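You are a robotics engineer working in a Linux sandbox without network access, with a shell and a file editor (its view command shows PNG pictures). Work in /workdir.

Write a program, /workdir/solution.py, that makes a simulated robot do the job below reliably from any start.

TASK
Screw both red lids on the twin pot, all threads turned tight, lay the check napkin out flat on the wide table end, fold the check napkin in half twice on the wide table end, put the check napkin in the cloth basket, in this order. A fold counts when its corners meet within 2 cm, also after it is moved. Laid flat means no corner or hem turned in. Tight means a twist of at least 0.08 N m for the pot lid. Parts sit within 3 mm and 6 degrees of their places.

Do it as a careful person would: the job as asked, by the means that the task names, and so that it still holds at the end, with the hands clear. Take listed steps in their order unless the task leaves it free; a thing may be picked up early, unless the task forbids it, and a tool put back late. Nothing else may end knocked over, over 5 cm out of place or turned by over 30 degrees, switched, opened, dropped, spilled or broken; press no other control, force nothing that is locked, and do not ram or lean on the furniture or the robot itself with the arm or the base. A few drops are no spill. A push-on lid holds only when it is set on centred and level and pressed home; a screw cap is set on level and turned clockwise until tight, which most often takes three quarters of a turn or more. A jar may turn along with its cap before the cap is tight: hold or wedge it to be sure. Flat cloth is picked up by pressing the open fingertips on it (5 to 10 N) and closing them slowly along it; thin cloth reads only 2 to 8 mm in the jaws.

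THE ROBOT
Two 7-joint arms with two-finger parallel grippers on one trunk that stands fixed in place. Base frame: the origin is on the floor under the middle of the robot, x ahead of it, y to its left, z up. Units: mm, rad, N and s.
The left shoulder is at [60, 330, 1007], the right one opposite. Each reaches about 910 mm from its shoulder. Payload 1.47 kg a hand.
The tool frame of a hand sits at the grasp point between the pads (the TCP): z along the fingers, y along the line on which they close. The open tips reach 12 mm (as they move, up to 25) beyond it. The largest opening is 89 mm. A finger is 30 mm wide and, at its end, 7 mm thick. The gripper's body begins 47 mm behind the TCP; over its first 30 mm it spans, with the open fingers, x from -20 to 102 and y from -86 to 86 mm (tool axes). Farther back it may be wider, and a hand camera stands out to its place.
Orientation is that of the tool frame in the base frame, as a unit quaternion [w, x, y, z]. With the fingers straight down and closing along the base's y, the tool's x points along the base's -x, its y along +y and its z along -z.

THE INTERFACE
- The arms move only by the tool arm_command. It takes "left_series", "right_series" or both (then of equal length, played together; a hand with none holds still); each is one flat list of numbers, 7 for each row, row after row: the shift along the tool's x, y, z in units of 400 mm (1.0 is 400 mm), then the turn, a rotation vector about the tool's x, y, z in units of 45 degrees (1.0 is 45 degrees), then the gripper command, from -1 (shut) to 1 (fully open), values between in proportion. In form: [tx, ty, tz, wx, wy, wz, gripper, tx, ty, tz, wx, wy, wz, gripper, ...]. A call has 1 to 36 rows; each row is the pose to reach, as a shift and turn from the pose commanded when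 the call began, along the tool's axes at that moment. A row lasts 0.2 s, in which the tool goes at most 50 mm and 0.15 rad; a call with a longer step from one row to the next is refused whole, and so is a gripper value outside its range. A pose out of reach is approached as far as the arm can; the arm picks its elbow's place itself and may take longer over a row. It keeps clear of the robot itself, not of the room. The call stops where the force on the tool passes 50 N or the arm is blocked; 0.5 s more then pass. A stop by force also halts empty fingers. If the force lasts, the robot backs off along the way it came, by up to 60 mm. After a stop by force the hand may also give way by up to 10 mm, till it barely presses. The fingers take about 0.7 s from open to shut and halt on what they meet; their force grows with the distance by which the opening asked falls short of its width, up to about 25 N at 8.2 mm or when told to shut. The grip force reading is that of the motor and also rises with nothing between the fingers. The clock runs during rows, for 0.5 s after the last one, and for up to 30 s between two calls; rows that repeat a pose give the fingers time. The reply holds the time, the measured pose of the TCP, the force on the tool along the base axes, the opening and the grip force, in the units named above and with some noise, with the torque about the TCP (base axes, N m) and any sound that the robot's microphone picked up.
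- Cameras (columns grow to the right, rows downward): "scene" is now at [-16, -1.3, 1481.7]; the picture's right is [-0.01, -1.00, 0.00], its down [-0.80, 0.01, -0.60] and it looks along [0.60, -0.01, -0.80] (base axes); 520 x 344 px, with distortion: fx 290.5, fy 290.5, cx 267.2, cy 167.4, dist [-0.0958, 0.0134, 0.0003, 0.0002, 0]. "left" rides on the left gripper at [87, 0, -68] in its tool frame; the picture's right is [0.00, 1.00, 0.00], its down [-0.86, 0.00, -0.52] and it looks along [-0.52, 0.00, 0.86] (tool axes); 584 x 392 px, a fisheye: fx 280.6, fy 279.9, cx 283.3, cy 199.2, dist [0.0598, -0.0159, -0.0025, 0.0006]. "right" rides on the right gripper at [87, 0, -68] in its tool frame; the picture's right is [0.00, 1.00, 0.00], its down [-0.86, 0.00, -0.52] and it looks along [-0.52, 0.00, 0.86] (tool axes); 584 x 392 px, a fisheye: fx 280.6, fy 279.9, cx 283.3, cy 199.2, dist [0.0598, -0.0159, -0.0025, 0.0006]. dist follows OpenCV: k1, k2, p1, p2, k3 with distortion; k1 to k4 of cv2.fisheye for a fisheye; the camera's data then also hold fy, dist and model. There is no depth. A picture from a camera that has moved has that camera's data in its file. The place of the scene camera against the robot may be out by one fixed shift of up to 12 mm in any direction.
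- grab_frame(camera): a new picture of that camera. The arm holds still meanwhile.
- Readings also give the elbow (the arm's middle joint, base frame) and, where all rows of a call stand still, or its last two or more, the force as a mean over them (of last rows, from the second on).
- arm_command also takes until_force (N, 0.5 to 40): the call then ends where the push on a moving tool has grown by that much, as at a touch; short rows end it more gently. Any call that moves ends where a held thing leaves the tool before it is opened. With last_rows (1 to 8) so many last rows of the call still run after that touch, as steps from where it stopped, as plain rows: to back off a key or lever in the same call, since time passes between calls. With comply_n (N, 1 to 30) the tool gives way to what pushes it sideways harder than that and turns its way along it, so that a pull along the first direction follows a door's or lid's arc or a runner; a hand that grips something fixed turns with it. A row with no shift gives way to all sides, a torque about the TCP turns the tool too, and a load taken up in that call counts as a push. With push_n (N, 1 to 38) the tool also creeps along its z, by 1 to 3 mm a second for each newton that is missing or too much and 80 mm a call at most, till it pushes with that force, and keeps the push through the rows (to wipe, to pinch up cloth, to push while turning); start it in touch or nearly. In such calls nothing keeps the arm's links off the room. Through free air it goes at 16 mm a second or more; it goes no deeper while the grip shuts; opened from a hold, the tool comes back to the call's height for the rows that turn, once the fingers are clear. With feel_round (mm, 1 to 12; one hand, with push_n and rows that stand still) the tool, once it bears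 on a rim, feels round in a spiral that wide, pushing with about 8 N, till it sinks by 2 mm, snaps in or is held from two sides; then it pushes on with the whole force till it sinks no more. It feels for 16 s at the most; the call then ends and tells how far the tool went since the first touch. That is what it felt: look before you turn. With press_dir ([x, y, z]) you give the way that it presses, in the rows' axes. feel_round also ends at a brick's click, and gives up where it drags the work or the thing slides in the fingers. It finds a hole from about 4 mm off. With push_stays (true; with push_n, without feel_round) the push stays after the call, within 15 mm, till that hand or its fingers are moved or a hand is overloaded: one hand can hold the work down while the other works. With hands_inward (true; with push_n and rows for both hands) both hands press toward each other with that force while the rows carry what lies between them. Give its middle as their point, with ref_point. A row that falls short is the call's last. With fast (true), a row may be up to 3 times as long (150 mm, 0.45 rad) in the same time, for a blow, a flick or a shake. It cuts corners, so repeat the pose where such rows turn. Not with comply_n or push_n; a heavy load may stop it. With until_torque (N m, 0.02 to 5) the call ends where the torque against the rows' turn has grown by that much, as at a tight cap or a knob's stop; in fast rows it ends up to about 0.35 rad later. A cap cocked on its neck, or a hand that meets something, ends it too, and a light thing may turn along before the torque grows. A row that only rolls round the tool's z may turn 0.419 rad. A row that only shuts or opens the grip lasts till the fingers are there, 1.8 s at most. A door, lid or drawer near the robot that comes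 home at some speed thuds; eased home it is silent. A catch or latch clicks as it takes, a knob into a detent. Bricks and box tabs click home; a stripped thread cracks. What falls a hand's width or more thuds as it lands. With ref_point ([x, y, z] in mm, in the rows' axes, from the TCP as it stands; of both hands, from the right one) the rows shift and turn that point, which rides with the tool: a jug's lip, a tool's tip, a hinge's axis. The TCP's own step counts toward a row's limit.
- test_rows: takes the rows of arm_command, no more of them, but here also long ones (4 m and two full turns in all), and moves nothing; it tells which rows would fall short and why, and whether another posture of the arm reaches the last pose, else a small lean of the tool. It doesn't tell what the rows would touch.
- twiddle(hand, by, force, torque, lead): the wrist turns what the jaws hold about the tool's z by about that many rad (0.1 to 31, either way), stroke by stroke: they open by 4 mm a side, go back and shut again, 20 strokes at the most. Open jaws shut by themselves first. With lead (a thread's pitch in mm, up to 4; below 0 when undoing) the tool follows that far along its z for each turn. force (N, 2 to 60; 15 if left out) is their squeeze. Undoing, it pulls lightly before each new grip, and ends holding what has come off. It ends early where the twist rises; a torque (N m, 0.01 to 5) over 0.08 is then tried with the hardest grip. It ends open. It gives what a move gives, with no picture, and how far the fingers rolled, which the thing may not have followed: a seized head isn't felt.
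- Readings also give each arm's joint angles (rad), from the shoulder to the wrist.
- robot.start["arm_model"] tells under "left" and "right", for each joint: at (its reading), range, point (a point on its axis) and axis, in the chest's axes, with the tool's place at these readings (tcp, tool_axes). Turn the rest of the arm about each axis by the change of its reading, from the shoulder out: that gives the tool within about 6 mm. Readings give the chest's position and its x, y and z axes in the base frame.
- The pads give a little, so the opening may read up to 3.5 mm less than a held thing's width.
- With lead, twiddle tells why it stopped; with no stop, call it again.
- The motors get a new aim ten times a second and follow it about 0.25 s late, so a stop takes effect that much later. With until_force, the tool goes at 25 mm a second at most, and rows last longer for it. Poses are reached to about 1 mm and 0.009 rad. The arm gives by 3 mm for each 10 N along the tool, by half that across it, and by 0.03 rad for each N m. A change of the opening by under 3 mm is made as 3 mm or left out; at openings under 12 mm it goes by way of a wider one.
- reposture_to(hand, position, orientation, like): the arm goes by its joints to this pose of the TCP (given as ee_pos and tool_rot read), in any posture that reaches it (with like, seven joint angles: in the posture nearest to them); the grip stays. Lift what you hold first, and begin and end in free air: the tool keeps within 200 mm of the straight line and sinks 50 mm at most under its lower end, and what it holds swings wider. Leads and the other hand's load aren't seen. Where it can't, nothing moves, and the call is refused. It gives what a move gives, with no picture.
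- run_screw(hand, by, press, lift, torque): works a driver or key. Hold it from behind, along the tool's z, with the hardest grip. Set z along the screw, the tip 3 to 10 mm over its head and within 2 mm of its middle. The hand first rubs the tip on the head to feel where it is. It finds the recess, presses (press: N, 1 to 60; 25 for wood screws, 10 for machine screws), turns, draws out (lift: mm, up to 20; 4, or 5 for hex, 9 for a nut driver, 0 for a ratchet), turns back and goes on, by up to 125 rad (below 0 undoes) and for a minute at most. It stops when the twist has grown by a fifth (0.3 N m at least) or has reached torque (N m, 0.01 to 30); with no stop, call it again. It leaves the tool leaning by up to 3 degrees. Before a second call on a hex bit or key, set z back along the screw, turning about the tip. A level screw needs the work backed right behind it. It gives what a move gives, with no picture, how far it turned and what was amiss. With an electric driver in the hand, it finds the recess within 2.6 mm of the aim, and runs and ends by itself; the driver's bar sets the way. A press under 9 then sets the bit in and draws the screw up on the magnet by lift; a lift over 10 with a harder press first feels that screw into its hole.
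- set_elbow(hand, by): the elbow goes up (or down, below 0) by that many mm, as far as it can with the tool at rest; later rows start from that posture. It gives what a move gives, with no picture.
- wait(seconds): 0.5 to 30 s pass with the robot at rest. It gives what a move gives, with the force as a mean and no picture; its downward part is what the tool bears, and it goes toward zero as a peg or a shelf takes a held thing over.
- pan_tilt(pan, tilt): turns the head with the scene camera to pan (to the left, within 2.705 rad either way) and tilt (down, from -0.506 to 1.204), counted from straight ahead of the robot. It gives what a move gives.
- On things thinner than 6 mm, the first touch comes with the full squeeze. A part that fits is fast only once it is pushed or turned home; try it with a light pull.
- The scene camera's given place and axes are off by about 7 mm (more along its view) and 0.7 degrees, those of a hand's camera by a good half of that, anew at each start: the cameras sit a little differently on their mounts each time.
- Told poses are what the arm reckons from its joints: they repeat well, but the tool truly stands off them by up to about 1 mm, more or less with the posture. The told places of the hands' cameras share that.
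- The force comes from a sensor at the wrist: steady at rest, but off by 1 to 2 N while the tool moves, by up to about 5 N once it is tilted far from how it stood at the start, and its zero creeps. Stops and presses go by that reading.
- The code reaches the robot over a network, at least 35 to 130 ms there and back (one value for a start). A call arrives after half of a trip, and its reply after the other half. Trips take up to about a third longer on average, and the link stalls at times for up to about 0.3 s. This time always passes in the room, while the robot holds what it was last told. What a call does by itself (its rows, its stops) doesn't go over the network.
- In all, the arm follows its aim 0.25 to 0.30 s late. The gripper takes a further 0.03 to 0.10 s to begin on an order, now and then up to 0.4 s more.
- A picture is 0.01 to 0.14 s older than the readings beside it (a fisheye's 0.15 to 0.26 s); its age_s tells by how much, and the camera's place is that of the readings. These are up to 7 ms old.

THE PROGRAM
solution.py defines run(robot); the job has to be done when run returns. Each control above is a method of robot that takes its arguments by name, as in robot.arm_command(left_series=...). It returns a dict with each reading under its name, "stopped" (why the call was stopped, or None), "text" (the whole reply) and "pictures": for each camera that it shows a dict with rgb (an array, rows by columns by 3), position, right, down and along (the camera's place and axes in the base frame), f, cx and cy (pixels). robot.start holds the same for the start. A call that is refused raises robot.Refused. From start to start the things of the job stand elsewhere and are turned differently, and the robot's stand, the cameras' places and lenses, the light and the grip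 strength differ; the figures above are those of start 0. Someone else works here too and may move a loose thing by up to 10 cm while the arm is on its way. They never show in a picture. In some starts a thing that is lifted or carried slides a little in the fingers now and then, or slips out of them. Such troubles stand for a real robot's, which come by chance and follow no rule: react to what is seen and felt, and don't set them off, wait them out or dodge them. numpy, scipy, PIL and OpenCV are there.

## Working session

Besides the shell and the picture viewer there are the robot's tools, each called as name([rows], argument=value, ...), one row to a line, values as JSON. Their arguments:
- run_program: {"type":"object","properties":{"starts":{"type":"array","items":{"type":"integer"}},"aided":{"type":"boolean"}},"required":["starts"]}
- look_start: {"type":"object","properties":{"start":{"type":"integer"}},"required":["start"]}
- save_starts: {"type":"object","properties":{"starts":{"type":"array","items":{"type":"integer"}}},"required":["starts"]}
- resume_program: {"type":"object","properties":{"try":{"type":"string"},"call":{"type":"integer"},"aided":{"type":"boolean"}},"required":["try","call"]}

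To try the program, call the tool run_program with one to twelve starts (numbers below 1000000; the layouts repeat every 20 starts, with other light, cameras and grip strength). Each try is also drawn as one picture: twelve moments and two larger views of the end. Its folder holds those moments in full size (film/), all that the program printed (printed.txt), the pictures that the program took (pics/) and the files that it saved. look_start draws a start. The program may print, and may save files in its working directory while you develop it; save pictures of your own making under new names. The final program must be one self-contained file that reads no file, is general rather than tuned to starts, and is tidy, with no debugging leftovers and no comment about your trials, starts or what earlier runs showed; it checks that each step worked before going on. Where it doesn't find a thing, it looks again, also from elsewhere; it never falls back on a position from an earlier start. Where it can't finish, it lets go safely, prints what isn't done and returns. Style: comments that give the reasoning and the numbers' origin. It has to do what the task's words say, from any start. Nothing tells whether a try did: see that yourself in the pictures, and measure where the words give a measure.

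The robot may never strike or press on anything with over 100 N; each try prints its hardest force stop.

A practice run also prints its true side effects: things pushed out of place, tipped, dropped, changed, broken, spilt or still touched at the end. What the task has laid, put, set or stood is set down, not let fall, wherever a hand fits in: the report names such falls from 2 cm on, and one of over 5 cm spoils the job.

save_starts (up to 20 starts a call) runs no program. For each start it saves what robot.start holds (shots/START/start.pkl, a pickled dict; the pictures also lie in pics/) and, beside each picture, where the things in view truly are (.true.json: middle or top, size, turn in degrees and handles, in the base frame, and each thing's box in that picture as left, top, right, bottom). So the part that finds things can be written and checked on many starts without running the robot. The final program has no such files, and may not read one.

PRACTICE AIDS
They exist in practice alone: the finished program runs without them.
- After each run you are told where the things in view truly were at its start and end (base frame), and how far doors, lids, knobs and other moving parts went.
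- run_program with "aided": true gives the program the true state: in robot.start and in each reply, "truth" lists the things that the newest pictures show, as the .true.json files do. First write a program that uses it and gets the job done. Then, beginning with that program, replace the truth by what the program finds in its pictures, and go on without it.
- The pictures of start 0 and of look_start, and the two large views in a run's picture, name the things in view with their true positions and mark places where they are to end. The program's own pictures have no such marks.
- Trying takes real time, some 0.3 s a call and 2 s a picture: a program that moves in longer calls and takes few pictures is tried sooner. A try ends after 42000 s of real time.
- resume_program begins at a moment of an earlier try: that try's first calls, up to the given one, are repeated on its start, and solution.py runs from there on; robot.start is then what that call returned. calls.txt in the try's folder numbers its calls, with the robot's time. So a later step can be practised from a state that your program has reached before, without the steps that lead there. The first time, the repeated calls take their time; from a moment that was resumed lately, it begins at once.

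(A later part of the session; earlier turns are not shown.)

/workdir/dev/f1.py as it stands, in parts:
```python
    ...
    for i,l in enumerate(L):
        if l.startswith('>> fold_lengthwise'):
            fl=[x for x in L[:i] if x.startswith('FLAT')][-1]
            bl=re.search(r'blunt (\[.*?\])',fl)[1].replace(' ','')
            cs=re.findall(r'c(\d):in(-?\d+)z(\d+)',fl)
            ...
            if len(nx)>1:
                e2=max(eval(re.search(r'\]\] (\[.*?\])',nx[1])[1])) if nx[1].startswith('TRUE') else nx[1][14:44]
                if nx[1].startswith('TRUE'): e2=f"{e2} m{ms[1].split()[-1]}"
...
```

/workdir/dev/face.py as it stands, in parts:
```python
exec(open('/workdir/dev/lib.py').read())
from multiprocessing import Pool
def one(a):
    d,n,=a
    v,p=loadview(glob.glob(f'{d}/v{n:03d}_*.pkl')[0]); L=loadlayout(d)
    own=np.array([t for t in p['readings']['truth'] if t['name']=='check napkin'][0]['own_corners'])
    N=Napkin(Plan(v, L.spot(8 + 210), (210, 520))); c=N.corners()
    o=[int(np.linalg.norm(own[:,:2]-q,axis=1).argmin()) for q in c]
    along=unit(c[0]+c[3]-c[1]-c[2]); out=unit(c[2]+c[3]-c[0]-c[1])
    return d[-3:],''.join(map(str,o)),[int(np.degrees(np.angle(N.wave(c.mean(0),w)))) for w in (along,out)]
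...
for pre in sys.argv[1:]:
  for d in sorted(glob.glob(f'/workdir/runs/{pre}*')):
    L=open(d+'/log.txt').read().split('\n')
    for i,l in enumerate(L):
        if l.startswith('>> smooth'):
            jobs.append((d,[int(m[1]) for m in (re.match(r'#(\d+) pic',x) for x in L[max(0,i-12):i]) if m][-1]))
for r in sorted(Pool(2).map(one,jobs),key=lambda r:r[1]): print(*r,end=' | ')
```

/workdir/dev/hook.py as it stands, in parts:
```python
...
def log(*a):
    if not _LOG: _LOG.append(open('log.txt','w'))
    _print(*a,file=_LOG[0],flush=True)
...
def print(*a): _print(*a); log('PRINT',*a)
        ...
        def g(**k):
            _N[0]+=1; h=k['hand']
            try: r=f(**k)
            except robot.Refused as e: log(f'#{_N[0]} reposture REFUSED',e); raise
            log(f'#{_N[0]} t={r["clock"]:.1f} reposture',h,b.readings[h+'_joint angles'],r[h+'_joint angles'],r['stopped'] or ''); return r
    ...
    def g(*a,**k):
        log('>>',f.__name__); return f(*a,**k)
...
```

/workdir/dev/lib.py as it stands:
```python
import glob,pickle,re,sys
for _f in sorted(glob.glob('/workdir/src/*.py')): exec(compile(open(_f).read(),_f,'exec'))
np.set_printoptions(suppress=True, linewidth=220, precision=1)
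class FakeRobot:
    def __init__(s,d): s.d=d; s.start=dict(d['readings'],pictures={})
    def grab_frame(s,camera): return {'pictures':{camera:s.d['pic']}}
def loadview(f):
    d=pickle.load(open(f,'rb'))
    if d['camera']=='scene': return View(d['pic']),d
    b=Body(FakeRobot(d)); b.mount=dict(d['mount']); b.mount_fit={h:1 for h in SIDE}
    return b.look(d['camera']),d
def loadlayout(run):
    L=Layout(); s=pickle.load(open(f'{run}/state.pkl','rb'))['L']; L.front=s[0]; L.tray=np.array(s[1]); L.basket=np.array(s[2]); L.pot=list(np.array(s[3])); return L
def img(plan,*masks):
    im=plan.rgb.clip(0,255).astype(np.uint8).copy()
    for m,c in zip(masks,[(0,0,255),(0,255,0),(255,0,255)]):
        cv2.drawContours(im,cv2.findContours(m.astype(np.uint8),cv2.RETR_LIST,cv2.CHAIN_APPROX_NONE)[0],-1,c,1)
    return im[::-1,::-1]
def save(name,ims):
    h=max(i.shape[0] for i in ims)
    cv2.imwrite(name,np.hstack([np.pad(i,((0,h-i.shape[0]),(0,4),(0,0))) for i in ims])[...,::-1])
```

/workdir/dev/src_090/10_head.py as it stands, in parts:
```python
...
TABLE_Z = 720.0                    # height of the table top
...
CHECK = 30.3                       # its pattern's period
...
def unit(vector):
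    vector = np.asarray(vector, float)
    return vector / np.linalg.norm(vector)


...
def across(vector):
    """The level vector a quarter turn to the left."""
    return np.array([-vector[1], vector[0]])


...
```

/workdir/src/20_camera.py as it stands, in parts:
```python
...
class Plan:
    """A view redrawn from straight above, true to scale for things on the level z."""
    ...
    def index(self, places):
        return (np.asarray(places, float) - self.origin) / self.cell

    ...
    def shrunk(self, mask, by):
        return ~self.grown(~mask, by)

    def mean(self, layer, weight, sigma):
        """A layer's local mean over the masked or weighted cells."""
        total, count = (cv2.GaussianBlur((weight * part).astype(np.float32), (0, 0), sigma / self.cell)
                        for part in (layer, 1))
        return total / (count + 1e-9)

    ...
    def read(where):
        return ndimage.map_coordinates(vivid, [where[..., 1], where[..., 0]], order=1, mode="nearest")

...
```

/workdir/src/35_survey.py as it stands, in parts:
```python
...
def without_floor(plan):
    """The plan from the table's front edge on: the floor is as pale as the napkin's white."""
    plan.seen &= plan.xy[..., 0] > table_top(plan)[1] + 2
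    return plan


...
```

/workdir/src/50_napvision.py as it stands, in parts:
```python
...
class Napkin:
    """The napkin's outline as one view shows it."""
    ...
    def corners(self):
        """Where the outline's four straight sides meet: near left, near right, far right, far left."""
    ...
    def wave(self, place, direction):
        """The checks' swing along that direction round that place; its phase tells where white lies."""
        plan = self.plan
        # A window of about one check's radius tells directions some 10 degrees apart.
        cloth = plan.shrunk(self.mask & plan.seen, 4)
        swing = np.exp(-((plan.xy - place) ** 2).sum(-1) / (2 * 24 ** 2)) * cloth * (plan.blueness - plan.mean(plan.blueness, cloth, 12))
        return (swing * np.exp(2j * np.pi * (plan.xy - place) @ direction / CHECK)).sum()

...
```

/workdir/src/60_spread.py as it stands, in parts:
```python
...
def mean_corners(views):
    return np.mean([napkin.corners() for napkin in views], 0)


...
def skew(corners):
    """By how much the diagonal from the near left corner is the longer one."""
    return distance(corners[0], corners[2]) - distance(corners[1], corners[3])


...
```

```bash
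cd /workdir; cat > dev/offs.py <<'E'
exec(open('/workdir/dev/lib.py').read())
from multiprocessing import Pool
def views(d,L,i):
    ns=[int(m[1]) for m in (re.match(r'#(\d+) pic',x) for x in L[max(0,i-12):i]) if m][-2:]
    vs=[loadview(glob.glob(f'{d}/v{n:03d}_*.pkl')[0]) for n in ns]
    own=np.array([t for t in vs[0][1]['readings']['truth'] if t['name']=='check napkin'][0]['own_corners'])
    c=own[:,:2].mean(0)
    if np.ptp(own[:,0])<100: c=c-[68,0]
    return [Napkin(without_floor(Plan(v,c,(220,330),TABLE_Z+2))) for v,_ in vs],own
def white(n,p,along,sa=60,sb=12):
    plan=n.plan; cloth=plan.shrunk(n.mask&plan.seen,4); a=(plan.xy-p)@along; b=(plan.xy-p)@across(along)
    w=np.exp(-a**2/2/sa**2-b**2/2/sb**2)*cloth
    return (w*(plan.blueness-plan.mean(plan.blueness,cloth,12))*np.exp(2j*np.pi*a/CHECK)).sum()
def dph(a,b): return np.angle(a/b)/2/np.pi*CHECK
def one(a):
    d,i,j,res=a; L=open(d+'/log.txt').read().split('\n')
    N,own=views(d,L,i); f=[];g=[];sk=[]
    C=mean_corners(N); o=[int(np.linalg.norm(own[:,:2]-q,axis=1).argmin()) for q in C]
    for n in N:
        c=n.corners(); along=unit(c[0]+c[3]-c[1]-c[2]); out=-across(along); m=c.mean(0)
        xs=np.arange(-120,121,30); w=[white(n,m+x*out,along) for x in xs]
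        ph=np.cumsum([0]+[dph(w[k+1],w[k]) for k in range(len(xs)-1)]); f.append(-(ph[-1]-ph[0])*273/240); sk.append(skew(c))
    N,own=views(d,L,j); e=[]
    for n in N:
        c=n.corners(); along=unit(c[0]-c[1]); out=-across(along); m=c.mean(0)
        g.append(-2*dph(white(n,m+48*out,along),white(n,m-48*out,along))*136/96)
        e.append([(c[3]-c[0])@along,(c[1]-c[2])@along])
    t=own[o]
    return f"{d[-12:]} {''.join(map(str,o))} skew {np.mean(sk):5.1f} flat {f[0]:5.1f} {f[1]:5.1f} strip {g[0]:5.1f} {g[1]:5.1f} ends {np.mean(e,0)} trueR {t[1,1]-t[2,1]:4.0f} L {t[0,1]-t[3,1]:3.0f} | {res}",[np.mean(sk),np.mean(f),np.mean(g),*np.mean(e,0),t[1,1]-t[2,1],t[0,1]-t[3,1],o==[0,1,2,3]]
jobs=[]
for pre in sys.argv[1:]:
  for d in sorted(glob.glob(f'/workdir/runs/{pre}*')):
    L=open(d+'/log.txt').read().split('\n')
    for i,l in enumerate(L):
        if l.startswith('>> fold_lengthwise'):
            fi=[k for k in range(i) if L[k].startswith('FLAT')][-1]
            nx=[k for k in range(i,min(len(L),i+70)) if L[k].startswith('TRUE') or L[k].startswith('PRINT')]
            if not nx or L[nx[0]].startswith('PRINT'): continue
            res=''
            if len(nx)>1 and L[nx[1]].startswith('TRUE') and '093' not in d: res=str(max(eval(re.search(r'\]\] (\[.*?\])',L[nx[1]])[1])))+' '+''.join(x[4:] for x in L[nx[0]:nx[0]+2] if x.startswith('VAR'))
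            jobs.append((d,fi,nx[0],res))
R=Pool(2).map(one,jobs)
for r in sorted(R,key=lambda r:r[1][2]): print(r[0].replace('start',''))
A=np.array([r[1] for r in R],float); A=A[A[:,-1]>0]; print(np.corrcoef(A[:,:7].T).round(2).tolist()); print(A.mean(0),A.std(0))
E
python3 dev/offs.py 090 093 094 095
```

```text
094_122 3210 skew  -8.6 flat  -6.6  -3.9 strip  -5.6 -10.2 ends [13.8  2.1] trueR   -6 L  -7 | 167.3 V2
/090_93 3210 skew  -9.4 flat  -6.3  -6.4 strip  -6.5  -7.6 ends [4.7 0.9] trueR   -3 L  -5 | 94.8 
/090_82 0123 skew  -9.9 flat  -7.2  -7.4 strip  -4.5  -8.5 ends [12.5  3.8] trueR   -1 L   1 | 
093_103 0123 skew  -5.2 flat  -3.3  -3.6 strip  -4.8  -7.2 ends [ 6.5 -1.9] trueR    0 L  -1 | 
094_135 3210 skew  -6.2 flat  -5.6  -3.6 strip  -5.7  -5.9 ends [ 3.6 -5.1] trueR   -8 L  -4 | 22.4 V2
/090_99 3210 skew  -6.7 flat  -4.1  -5.5 strip  -3.8  -6.7 ends [ 4.8 -3.1] trueR   -2 L -16 | 20.5 
093_107 0123 skew  -6.9 flat  -4.6  -4.3 strip  -4.1  -5.5 ends [4.  2.2] trueR   -1 L  -1 | 
094_123 0123 skew  -5.8 flat  -2.5  -2.2 strip  -3.2  -5.6 ends [ 5.3 -5.6] trueR   -1 L   0 | 12.4 V1
093_113 0123 skew   0.8 flat  -0.3  -1.3 strip  -3.2  -5.1 ends [ 3.8 -2.5] trueR   -2 L   6 | 
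093_102 3210 skew   3.8 flat   0.4   0.6 strip  -3.4  -1.0 ends [ 2. -1.] trueR    0 L -11 | 
/090_86 0123 skew  -1.9 flat   1.5   1.7 strip  -1.5  -2.2 ends [ 2.7 -1.8] trueR    3 L   4 | 10.3 
095_142 0123 skew   3.8 flat   2.3   2.2 strip  -1.4  -2.1 ends [4.4 0.5] trueR    1 L  17 | 121.0 W40
094_139 0123 skew   1.5 flat   4.9   5.1 strip  -1.4  -2.0 ends [ 2.5 -5.9] trueR    3 L   8 | 14.0 V2
/090_81 0123 skew  -6.5 flat  -5.4  -5.4 strip   0.0  -3.1 ends [3.9 0.8] trueR   -4 L  -3 | 
095_154 0123 skew -10.0 flat  -2.5  -3.7 strip  -0.6  -2.4 ends [1.8 3.3] trueR   -1 L  11 | 25.8 W40
094_139 2301 skew  -2.9 flat  -2.5  -2.8 strip  -0.0  -2.6 ends [1.  3.8] trueR    0 L   3 | 21.8 V1
093_105 0123 skew  -1.3 flat  -0.4  -0.2 strip  -1.7  -0.9 ends [ 0.  -1.8] trueR    1 L  10 | 
095_141 0123 skew   0.7 flat   0.8   0.4 strip  -2.5  -0.0 ends [ 1.7 -0.8] trueR    1 L   8 | 50.9 W40
094_132 0123 skew  -2.6 flat   0.2  -0.4 strip  -1.3  -1.1 ends [ 1.2 -3. ] trueR    1 L   1 | 10.5 V2
093_109 0123 skew   0.5 flat   2.9   3.4 strip  -1.5  -0.7 ends [ 2.5 -3.7] trueR    5 L  11 | 
094_129 0123 skew   1.3 flat   2.1   2.8 strip  -1.4  -0.7 ends [ 2.5 -2. ] trueR    3 L  10 | 13.3 V2
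094_123 0123 skew  -4.8 flat  -2.3  -1.8 strip  -0.7  -1.2 ends [ 4.7 -1.1] trueR   -1 L  -1 | 8.7 V2
094_132 0123 skew  -2.7 flat   0.5   0.3 strip  -0.9  -0.6 ends [ 1.7 -1.9] trueR    1 L   0 | 16.7 V1
095_140 0123 skew  -2.6 flat  -1.5  -2.6 strip  -0.4  -0.6 ends [1.  0.4] trueR    1 L   7 | 13.7 W40
095_141 0123 skew   0.3 flat   1.0   1.0 strip  -0.4  -0.2 ends [ 1.8 -0.1] trueR    4 L   2 | 39.7 W46
095_145 0123 skew   5.1 flat   1.6   2.1 strip  -1.4   1.2 ends [ 2.6 -2.7] trueR    1 L  10 | 23.6 W46
095_157 2301 skew   0.6 flat   3.4   2.4 strip   0.6  -0.7 ends [7. 3.] trueR    4 L   4 | 55.3 W46
093_104 0123 skew   5.0 flat   3.9   4.1 strip  -0.9   1.0 ends [ 5.5 -1.9] trueR    4 L  11 | 
/090_87 0123 skew  -1.5 flat   0.2   0.3 strip   0.3   0.1 ends [ 3.9 -0.4] trueR    2 L   4 | 9.7 
093_114 0123 skew   2.6 flat   5.6   5.9 strip   0.3   0.2 ends [ 2.  -3.9] trueR    4 L   8 | 
093_108 0123 skew   4.9 flat   4.6   4.5 strip   0.1   0.6 ends [ 6.5 -1.5] trueR    4 L  13 | 
094_135 0123 skew   1.6 flat   1.5   1.8 strip   0.2   0.6 ends [ 4. -0.] trueR    3 L   2 | 11.8 V1
/090_93 0123 skew   0.0 flat   1.3   0.7 strip   0.8   0.1 ends [ 0.5 -1.4] trueR    1 L  -1 | 10.4 
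093_111 0123 skew   2.6 flat   4.0   3.7 strip   0.3   0.7 ends [ 4.5 -1.2] trueR    3 L  11 | 
093_110 0123 skew   0.9 flat   2.9   1.9 strip   0.4   0.8 ends [ 2.  -3.8] trueR    3 L  11 | 
094_136 0123 skew  -0.8 flat  -0.6  -0.8 strip   0.3   1.0 ends [0.8 3.8] trueR    2 L   0 | 8.6 V1
094_122 0123 skew   2.2 flat   2.8   3.6 strip  -0.2   1.5 ends [5.3 5.1] trueR    2 L  10 | 18.0 V1
095_143 0123 skew  -1.6 flat   0.0   0.2 strip   0.8   0.6 ends [ 1.1 -1.8] trueR    1 L   0 | 15.3 W46
/090_83 0123 skew   2.2 flat   2.1   1.3 strip   0.2   1.3 ends [ 3.6 -0.9] trueR    3 L   3 | 21.2 
094_127 0123 skew   4.1 flat   4.2   4.4 strip   0.2   1.4 ends [ 2. -3.] trueR    5 L   4 | 36.1 V1
095_146 0123 skew   6.8 flat   6.9   6.7 strip   0.7   1.1 ends [ 6.2 -0.3] trueR    4 L  13 | 22.8 W46
/090_80 0123 skew   2.2 flat   0.1   0.3 strip   0.7   1.6 ends [2.8 2.8] trueR    2 L   9 | 9.9 
095_157 0123 skew  -0.3 flat   3.5   3.1 strip   1.0   1.4 ends [6.5 0.5] trueR    0 L  12 | 16.4 W40
/090_96 0123 skew   3.3 flat  -0.0   0.3 strip   0.6   1.7 ends [2.9 1.9] trueR    0 L   8 | 14.5 
095_144 0123 skew   2.0 flat   4.4   4.0 strip   0.4   2.5 ends [ 0.1 -4.9] trueR    5 L  10 | 39.2 W40
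094_127 0123 skew   0.2 flat   5.8   5.7 strip   2.5   0.7 ends [ 5.  -5.4] trueR    1 L   1 | 89.5 V2
/090_92 0123 skew   0.5 flat   6.5   6.8 strip  -0.4   3.6 ends [1.3 0.6] trueR    4 L  12 | 11.7 
094_126 0123 skew   1.5 flat   4.8   4.2 strip   0.2   3.3 ends [3.6 1.7] trueR    6 L  12 | 66.1 V2
094_136 0123 skew   1.3 flat   2.1   2.1 strip   1.4   2.1 ends [ 1.6 -0. ] trueR    2 L   4 | 13.2 V2
/090_82 0123 skew   7.0 flat   5.0   5.1 strip   2.2   2.5 ends [3.8 1.2] trueR    5 L   3 | 118.0 
095_145 0123 skew   6.0 flat   3.9   4.2 strip   1.5   3.5 ends [4.9 0.5] trueR    6 L  14 | 25.0 W40
095_153 0123 skew   1.6 flat   4.2   4.5 strip   2.9   2.8 ends [7.3 0.3] trueR    2 L  14 | 56.7 W46
/090_96 0123 skew   5.9 flat   4.3   4.6 strip   2.3   3.9 ends [5.1 0.3] trueR    5 L   7 | 14.3 
/090_86 0123 skew   6.0 flat   5.3   5.6 strip   2.7   3.6 ends [5.8 1.3] trueR    6 L   5 | 64.8 
095_151 0123 skew  -5.4 flat  -6.8  -8.9 strip   2.9   3.9 ends [1.1 2.7] trueR    3 L  10 | 55.2 W46
/090_89 0123 skew   6.6 flat   8.3   8.0 strip   1.7   5.2 ends [9.2 4.3] trueR    7 L   5 | 124.3 
095_142 0123 skew   7.9 flat   5.7   6.8 strip   2.9   4.8 ends [5.9 0.9] trueR    5 L  12 | 24.8 W46
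095_146 0123 skew   2.4 flat   3.3   3.7 strip   3.9   3.8 ends [6.2 7.5] trueR    3 L  12 | 23.6 W40
094_126 0123 skew   6.3 flat   4.6   4.4 strip   2.9   4.9 ends [-0.7 -1.2] trueR    5 L  13 | 35.2 V1
093_100 0123 skew   4.8 flat   5.8   6.3 strip   3.7   4.4 ends [ 2.7 -1.5] trueR    6 L  13 | 
095_148 0123 skew   8.7 flat   8.4   8.3 strip   4.0   4.3 ends [4.1 2.4] trueR    7 L   9 | 14.6 W40
/090_89 0123 skew   7.7 flat   6.8   5.9 strip   4.2   4.1 ends [ 5.8 -1. ] trueR    3 L   4 | 102.8 
094_121 0123 skew   6.8 flat   4.7   4.7 strip   3.8   4.5 ends [ 3.6 -0.6] trueR    2 L   9 | 12.4 V1
095_140 0123 skew   1.3 flat   3.5   4.3 strip   3.6   4.8 ends [8.4 5.5] trueR    5 L   7 | 23.9 W46
/090_81 0123 skew   8.1 flat   8.3   6.8 strip   3.8   4.8 ends [5.  2.4] trueR    5 L   3 | 118.4 
094_120 3210 skew   6.8 flat   7.1   7.2 strip   3.7   4.9 ends [4.5 5.8] trueR    5 L -11 | 98.7 V2
094_121 0123 skew   6.3 flat   2.5   2.4 strip   4.0   4.8 ends [1.  2.3] trueR    0 L   2 | 9.9 V2
095_143 0123 skew   3.4 flat   5.5   5.9 strip   3.2   6.1 ends [3.1 0.2] trueR    5 L   5 | 71.4 W40
095_148 0123 skew   7.3 flat   8.5   8.6 strip   4.6   7.9 ends [ 7.2 -0.9] trueR    3 L   9 | 25.4 W46
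094_120 1032 skew   5.5 flat   5.1   5.0 strip   6.3   8.2 ends [0.1 4.6] trueR   -6 L   2 | 120.3 V1
095_153 2301 skew   9.4 flat  10.3   9.4 strip   8.3   6.4 ends [5.9 4.3] trueR    9 L  11 | 103.0 W40
094_129 0123 skew   6.8 flat   8.1   8.2 strip   6.3   9.9 ends [4.2 4.2] trueR    5 L   7 | 191.1 V1
095_144 0123 skew   7.3 flat   9.4   9.6 strip   5.7  10.5 ends [3.4 1.5] trueR    6 L  11 | 19.5 W46
[[1.0, 0.87, 0.73, 0.08, 0.07, 0.7, 0.43], [0.87, 1.0, 0.72, 0.13, -0.02, 0.75, 0.43], [0.73, 0.72, 1.0, -0.01, 0.34, 0.64, 0.33], [0.08, 0.13, -0.01, 1.0, 0.34, 0.05, 0.03], [0.07, -0.02, 0.34, 0.34, 1.0, 0.11, 0.08], [0.7, 0.75, 0.64, 0.05, 0.11, 1.0, 0.43], [0.43, 0.43, 0.33, 0.03, 0.08, 0.43, 1.0]]
[ 1.7  2.6  1.   3.7 -0.1  2.7  6.8  1. ] [4.5 3.8 2.9 2.4 2.7 2.4 4.8 0. ]
```

```bash
cd /workdir; cat > dev/offs2.py <<'E'
src=open('/workdir/dev/offs.py').read(); exec(src[:src.index('def one')])
def one(a):
    d,i=a; L=open(d+'/log.txt').read().split('\n')
    N,own=views(d,L,i); f=[];g=[]
    for n in N:
        c=n.corners(); along=unit(c[0]+c[3]-c[1]-c[2]); out=-across(along); m=c.mean(0)
        xs=np.arange(-120,121,30); w=[white(n,m+x*out,along) for x in xs]
        f.append(-sum(dph(w[k+1],w[k]) for k in range(len(xs)-1))*273/240)
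        w=[n.wave(m+x*out,along) for x in (-115,0,115)]; g.append(-(dph(w[1],w[0])+dph(w[2],w[1]))*273/218)
    k=i+1; n=0
    while k<len(L) and not re.match('FLAT|>> fold|PRINT',L[k]): n+=L[k].startswith('>> iron'); k+=1
    return d[-12:],np.mean(f),np.mean(g),g[0]-g[1],skew(mean_corners(N)),n,L[k][:4],re.search(r'blunt (\[.*?\])',L[i])[1]
jobs=[(d,i) for pre in sys.argv[1:] for d in sorted(glob.glob(f'/workdir/runs/{pre}*')) for i,l in enumerate(open(d+'/log.txt').read().split('\n')) if l.startswith('FLAT')]
R=Pool(2).map(one,jobs); pickle.dump(R,open('/tmp/offs2.pkl','wb'))
A=np.array([r[1:4] for r in R]); print('wide-local',np.percentile(A[:,0]-A[:,1],[2,16,50,84,98]),'views',np.percentile(A[:,2],[2,16,50,84,98]))
rows=[(2+abs(a[4])/4,a,b) for a,b in zip(R,R[1:]) if a[6]=='FLAT']
for s,a,b in sorted(rows,key=lambda r:r[0]): print(f'{a[0][-3:]} s{s*np.sign(a[4]):.1f} n{a[5]} sk{a[4]:.0f}>{b[4]:.0f} off {a[1]:.1f}>{b[1]:.1f} d{(a[1]-b[1])*np.sign(a[4]):.1f} t{int(max(eval(a[7]))>18)}',end=' | ')
E
python3 dev/offs2.py 093 094 095
```

```text
wide-local [-1.  -0.6 -0.2  0.3  1.2] views [-2.3 -0.5  0.   0.7  1.3]
123 s-2.2 n2 sk-1>-5 off 1.6>-2.1 d-3.7 t1 | 151 s2.3 n1 sk1>-5 off 1.9>-2.6 d4.5 t1 | 123 s-3.0 n2 sk-4>-6 off -0.7>-2.3 d-1.6 t1 | 120 s3.2 n2 sk5>6 off 4.6>5.1 d-0.4 t1 | 151 s-3.2 n2 sk-5>-5 off -2.6>-2.0 d0.6 t1 | 121 s3.2 n2 sk5>7 off 3.0>4.7 d-1.7 t1 | 157 s3.2 n1 sk5>1 off 3.7>2.9 d0.8 t0 | 139 s3.3 n1 sk5>-3 off 2.2>-2.6 d4.9 t1 | 100 s3.5 n1 sk6>5 off 8.8>6.1 d2.7 t1 | 127 s3.5 n1 sk6>0 off 9.3>5.8 d3.5 t1 | 137 s3.6 n2 sk6>7 off 6.7>6.6 d0.1 t1 | 137 s3.7 n2 sk7>9 off 6.6>7.9 d-1.3 t1 | 120 s3.8 n1 sk7>7 off 7.7>7.2 d0.5 t0 | 146 s3.8 n1 sk7>2 off 10.9>3.5 d7.5 t1 | 126 s3.8 n1 sk7>6 off 4.3>4.5 d-0.2 t0 | 137 s3.9 n2 sk8>7 off 7.5>7.0 d0.5 t1 | 120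 s3.9 n2 sk8>8 off 7.1>6.6 d0.5 t0 | 137 s4.0 n2 sk8>8 off 7.8>7.5 d0.3 t1 | 120 s4.0 n1 sk8>5 off 6.6>4.6 d2.0 t0 | 107 s-4.1 n1 sk-8>-7 off -5.0>-4.5 d0.5 t0 | 135 s-4.1 n1 sk-8>-6 off -5.9>-4.6 d1.3 t0 | 137 s4.2 n2 sk9>6 off 7.9>6.4 d1.5 t1 | 140 s4.2 n1 sk9>1 off 10.5>3.9 d6.6 t1 | 157 s4.2 n1 sk9>-0 off 9.5>3.3 d6.2 t1 | 142 s4.4 n1 sk9>8 off 9.0>6.3 d2.7 t0 | 140 s4.4 n1 sk10>-3 off 7.0>-2.0 d9.1 t1 | 154 s-4.4 n1 sk-10>-11 off -4.5>-3.7 d0.8 t0 | 144 s4.5 n1 sk10>7 off 11.5>9.5 d2.0 t0 | 121 s4.5 n1 sk10>5 off 5.8>3.0 d2.9 t0 | 122 s-4.5 n1 sk-10>-9 off -5.7>-5.2 d0.5 t0 | 136 s4.5 n1 sk10>-1 off 7.8>-0.7 d8.4 t0 | 148 s4.5 n1 sk10>9 off 10.1>8.3 d1.8 t0 | 144 s4.5 n1 sk10>2 off 11.7>4.2 d7.4 t1 | 148 s4.6 n1 sk10>7 off 10.7>8.5 d2.2 t0 | 120 s4.6 n1 sk10>7 off 8.1>7.7 d0.4 t0 | 154 s-4.7 n1 sk-11>-12 off -10.8>-10.8 d-0.0 t0 | 108 s4.8 n1 sk11>5 off 9.4>4.6 d4.8 t1 | 153 s4.8 n1 sk11>9 off 11.0>9.8 d1.1 t0 | 151 s-4.8 n1 sk-11>-5 off -9.5>-7.9 d1.7 t0 | 129 s4.9 n1 sk11>7 off 10.5>8.2 d2.4 t0 | 153 s4.9 n1 sk11>11 off 13.1>11.0 d2.1 t0 | 154 s-4.9 n1 sk-11>-10 off -3.7>-3.1 d0.6 t0 | 153 s4.9 n1 sk12>2 off 10.3>4.3 d6.0 t1 | 141 s4.9 n1 sk12>14 off 10.4>8.9 d1.5 t0 | 153 s5.0 n1 sk12>11 off 13.4>13.1 d0.4 t0 | 103 s-5.0 n2 sk-12>-5 off -6.8>-3.4 d3.4 t1 | 154 s-5.0 n1 sk-12>-9 off -10.8>-8.6 d2.3 t0 | 148 s5.0 n1 sk12>10 off 13.6>10.7 d2.9 t0 | 102 s-5.1 n1 sk-12>4 off -8.4>0.5 d8.9 t1 | 126 s5.1 n1 sk12>1 off 12.4>4.5 d7.9 t1 | 144 s5.1 n1 sk12>10 off 12.7>11.5 d1.2 t0 | 110 s5.1 n1 sk12>1 off 12.0>2.4 d9.6 t1 | 143 s5.1 n1 sk12>-2 off 8.8>0.1 d8.7 t1 | 105 s5.1 n1 sk12>-1 off 10.7>-0.3 d11.0 t1 | 111 s5.2 n1 sk13>3 off 9.6>3.9 d5.7 t1 | 142 s5.2 n1 sk13>9 off 10.2>9.0 d1.2 t0 | 121 s5.2 n1 sk13>6 off 5.5>2.4 d3.1 t0 | 107 s-5.2 n2 sk-13>-8 off -8.5>-5.0 d3.5 t1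 | 136 s5.3 n1 sk13>1 off 13.0>2.1 d10.9 t1 | 122 s-5.3 n1 sk-13>-10 off -6.9>-5.7 d1.2 t0 | 135 s5.3 n1 sk13>2 off 12.0>1.6 d10.3 t0 | 143 s5.4 n1 sk14>3 off 15.2>5.7 d9.5 t1 | 139 s5.4 n1 sk14>1 off 13.4>5.0 d8.4 t1 | 148 s5.5 n1 sk14>12 off 14.7>13.6 d1.1 t0 | 122 s5.6 n1 sk14>2 off 11.0>3.2 d7.8 t1 | 139 s5.6 n1 sk14>5 off 9.2>2.2 d6.9 t1 | 141 s5.6 n1 sk14>1 off 8.9>0.6 d8.3 t1 | 123 s5.6 n1 sk15>-1 off 12.4>1.6 d10.7 t1 | 123 s5.7 n1 sk15>-4 off 13.0>-0.7 d13.7 t1 | 154 s-5.7 n1 sk-15>-10 off -5.5>-4.5 d1.0 t1 | 137 s5.8 n2 sk15>8 off 11.9>7.8 d4.1 t1 | 129 s5.8 n1 sk15>1 off 11.2>2.5 d8.7 t1 | 114 s5.8 n1 sk15>3 off 12.0>5.8 d6.2 t1 | 135 s-5.9 n1 sk-16>-8 off -10.2>-5.9 d4.3 t0 | 132 s5.9 n1 sk16>-3 off 11.9>-0.1 d12.0 t1 | 126 s5.9 n1 sk16>7 off 13.2>4.3 d8.9 t1 | 148 s5.9 n1 sk16>10 off 13.7>10.1 d3.6 t1 | 104 s6.0 n1 sk16>5 off 11.3>4.0 d7.3 t1 | 151 s6.0 n1 sk16>1 off 10.1>1.9 d8.2 t1 | 113 s6.1 n1 sk16>1 off 9.8>-0.8 d10.6 t1 | 109 s6.1 n1 sk17>0 off 14.6>3.1 d11.5 t1 | 146 s6.2 n1 sk17>7 off 14.8>6.8 d8.0 t1 | 139 s6.3 n1 sk17>14 off 9.1>9.2 d-0.1 t1 | 145 s6.4 n1 sk18>5 off 10.5>1.8 d8.7 t1 | 142 s6.4 n1 sk18>4 off 11.0>2.2 d8.7 t1 | 145 s6.5 n1 sk18>6 off 15.4>4.0 d11.3 t1 | 141 s6.5 n1 sk18>0 off 14.0>1.0 d13.0 t1 | 154 s-6.6 n1 sk-18>-11 off -15.0>-10.8 d4.2 t0 | 127 s6.7 n1 sk19>4 off 14.6>4.3 d10.3 t1 | 132 s6.9 n1 sk20>-3 off 14.5>0.4 d14.1 t1 | 
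```

```bash
cd /workdir
grep -h "fold_crosswise" -A16 runs/095_*/log.txt | grep -A3 push_n | grep -v "^--\| pic" | grep -o " F\[[-0-9.]*," | tr -d 'F[,' | paste - - - - - - | awk '{printf "%s/%s ",$5,$6}'; echo; for s in 141 146; do n=$(grep -n "fell short" runs/095_start$s/log.txt | head -1 | cut -d: -f1); sed -n "$((n-7)),$((n+3))p" runs/095_start$s/log.txt | cut -c1-420 | sed 's/ tz[-0-9.]*//g; s/| \[\[.*//'; done; grep -h "^TRUE" runs/094_start{121,123,129,132,136,139,135,122}/log.txt runs/090_start{80,83,86,87,92,93,96}/log.txt | python3 -c "
import sys,re,numpy as np
for l in sys.stdin:
    c=np.array(eval(re.search(r'(\[\[.*\]\])',l)[1])); e=max(eval(re.search(r'\]\] (\[.*?\])',l)[1]))
    if e<23 and c[:,2].min()<724: print(e,(c-[*c[2,:2],720]).tolist())
" | sed 's/, /,/g'
```

```text
-0.9/0.4 -0.6/0.2 -0.9/2.1 -4.2/5.1 -0.8/-0.1 -0.8/-0.1 -0.3/-0.4 -0.2/-0.6 -1.6/1.8 -3.3/3.0 -0.8/0.8 -1.2/1.2 -0.3/-0.5 -0.7/-0.3 -2.6/2.1 -1.1/0.2 -0.4/0.5 -0.5/-0.1 -0.8/-0.2 -0.3/0.2 0.0/0.4 -0.6/1.1 
#218 t=572.4 reposture right [-0.031, 0.595, 0.869, 1.229, -0.442, 1.506, -2.199] [0.438, 0.461, 0.136, 1.243, -0.061, 1.442, -2.407] 
MEAS [[551, 54], [564, -155], [699, -146], [694, 59]] [209.1, 136.0, 204.9, 143.0] strip 13.5 packet 12.6
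TRUE [[696, -145, 721], [694, -146, 721], [701, -147, 721], [684, -99, 721]] [2.2, 5.4, 47.5, 7.1, 48.1, 50.9] top 744.0 0.25
>> put_in_basket
#219 t=575.4 L[630,260,253] y180 l[15,0] e1.6 op88.8 F[0.9,-0.2,-0.6] j=[-0.0,0.1,0.2,1.9,-0.1,0.9,0.2]     
#220 pic left
>> take_crest
#221 t=578.2 L[625,100,142] y182 l[4,0] e108.0 op34.8 F[0.5,0.2,-0.4] j=[0.2,0.5,0.2,1.6,-0.2,1.0,0.5]   the arm fell short ['left hand out of reach, approached as far as the arm can: row 5 (row 5: the arm would meet the other arm; short by 22.0 mm and 0.017 rad)'] 
PRINT napkin: the arm fell short
>> put_down
#222 t=580.3 L[625,99,141] y182 l[4,0] e1.7 op45.6 F[0.4,0.1,-0.2] j=[0.2,0.5,0.2,1.6,-0.2,1.0,0.5] R[579,-24,287] y350 l[0,0] e0.3 op46.4 F[-0.1,0.6,0.0] j=[0.4,0.5,0.1,1.2,-0.1,1.4,-2.4]     
#262 pic right
MEAS [[457, 111], [476, -97], [614, -89], [596, 127]] [209.4, 138.4, 216.5, 140.3] strip 3.8 packet 11.1
TRUE [[615, -83, 728], [600, -85, 725], [609, -78, 728], [608, -63, 722]] [15.4, 7.8, 22.0, 11.8, 23.6, 16.2] top 740.0 0.26
>> put_in_basket
#263 t=683.1 L[541,305,253] y180 l[15,0] e1.0 op88.9 F[-0.5,0.0,0.4] j=[-0.4,-0.2,0.4,2.2,0.1,0.8,-0.0]     
#264 pic left
>> take_crest
#265 t=685.1 L[527,125,116] y185 l[1,0] e68.9 op23.7 F[-0.8,0.0,0.1] j=[-0.1,0.3,0.6,2.1,-0.2,0.8,0.7]   the arm fell short ['left hand out of reach, approached as far as the arm can: row 6 (row 6: the arm would meet the other arm; short by 21.0 mm and 0.017 rad)'] 
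PRINT napkin: the arm fell short
>> put_down
#266 t=686.3 L[527,125,117] y185 l[1,0] e1.0 op45.5 F[-0.4,-0.2,0.2] j=[-0.1,0.3,0.6,2.1,-0.2,0.8,0.7] R[477,7,287] y350 l[0,0] e0.1 op46.0 F[0.1,0.7,0.4] j=[0.6,0.2,0.1,1.6,-0.0,1.3,-2.3]     
9.9 [[-7,3,3],[-4,-3,1],[0,0,9],[-1,6,4]]
12.4 [[-11,3,4],[-4,-3,1],[0,0,6],[-9,8,4]]
16.7 [[11,5,7],[1,1,2],[0,0,2],[12,10,8]]
8.6 [[-2,0,3],[-4,-2,4],[0,0,7],[1,5,4]]
14.0 [[-5,-2,1],[-3,0,3],[0,0,6],[-6,11,6]]
21.8 [[-8,-4,8],[2,8,1],[0,0,6],[-13,-5,10]]
22.4 [[10,15,4],[3,7,7],[0,0,1],[-12,12,7]]
18.0 [[9,2,1],[0,1,6],[0,0,9],[-2,16,1]]
21.2 [[-6,-4,2],[-12,-6,2],[0,0,3],[1,10,7]]
9.7 [[6,1,5],[0,0,4],[0,0,6],[6,7,3]]
11.7 [[-1,-2,1],[-4,-1,2],[0,0,10],[-2,9,5]]
10.4 [[-8,0,1],[-2,-2,1],[0,0,4],[-2,8,4]]
```

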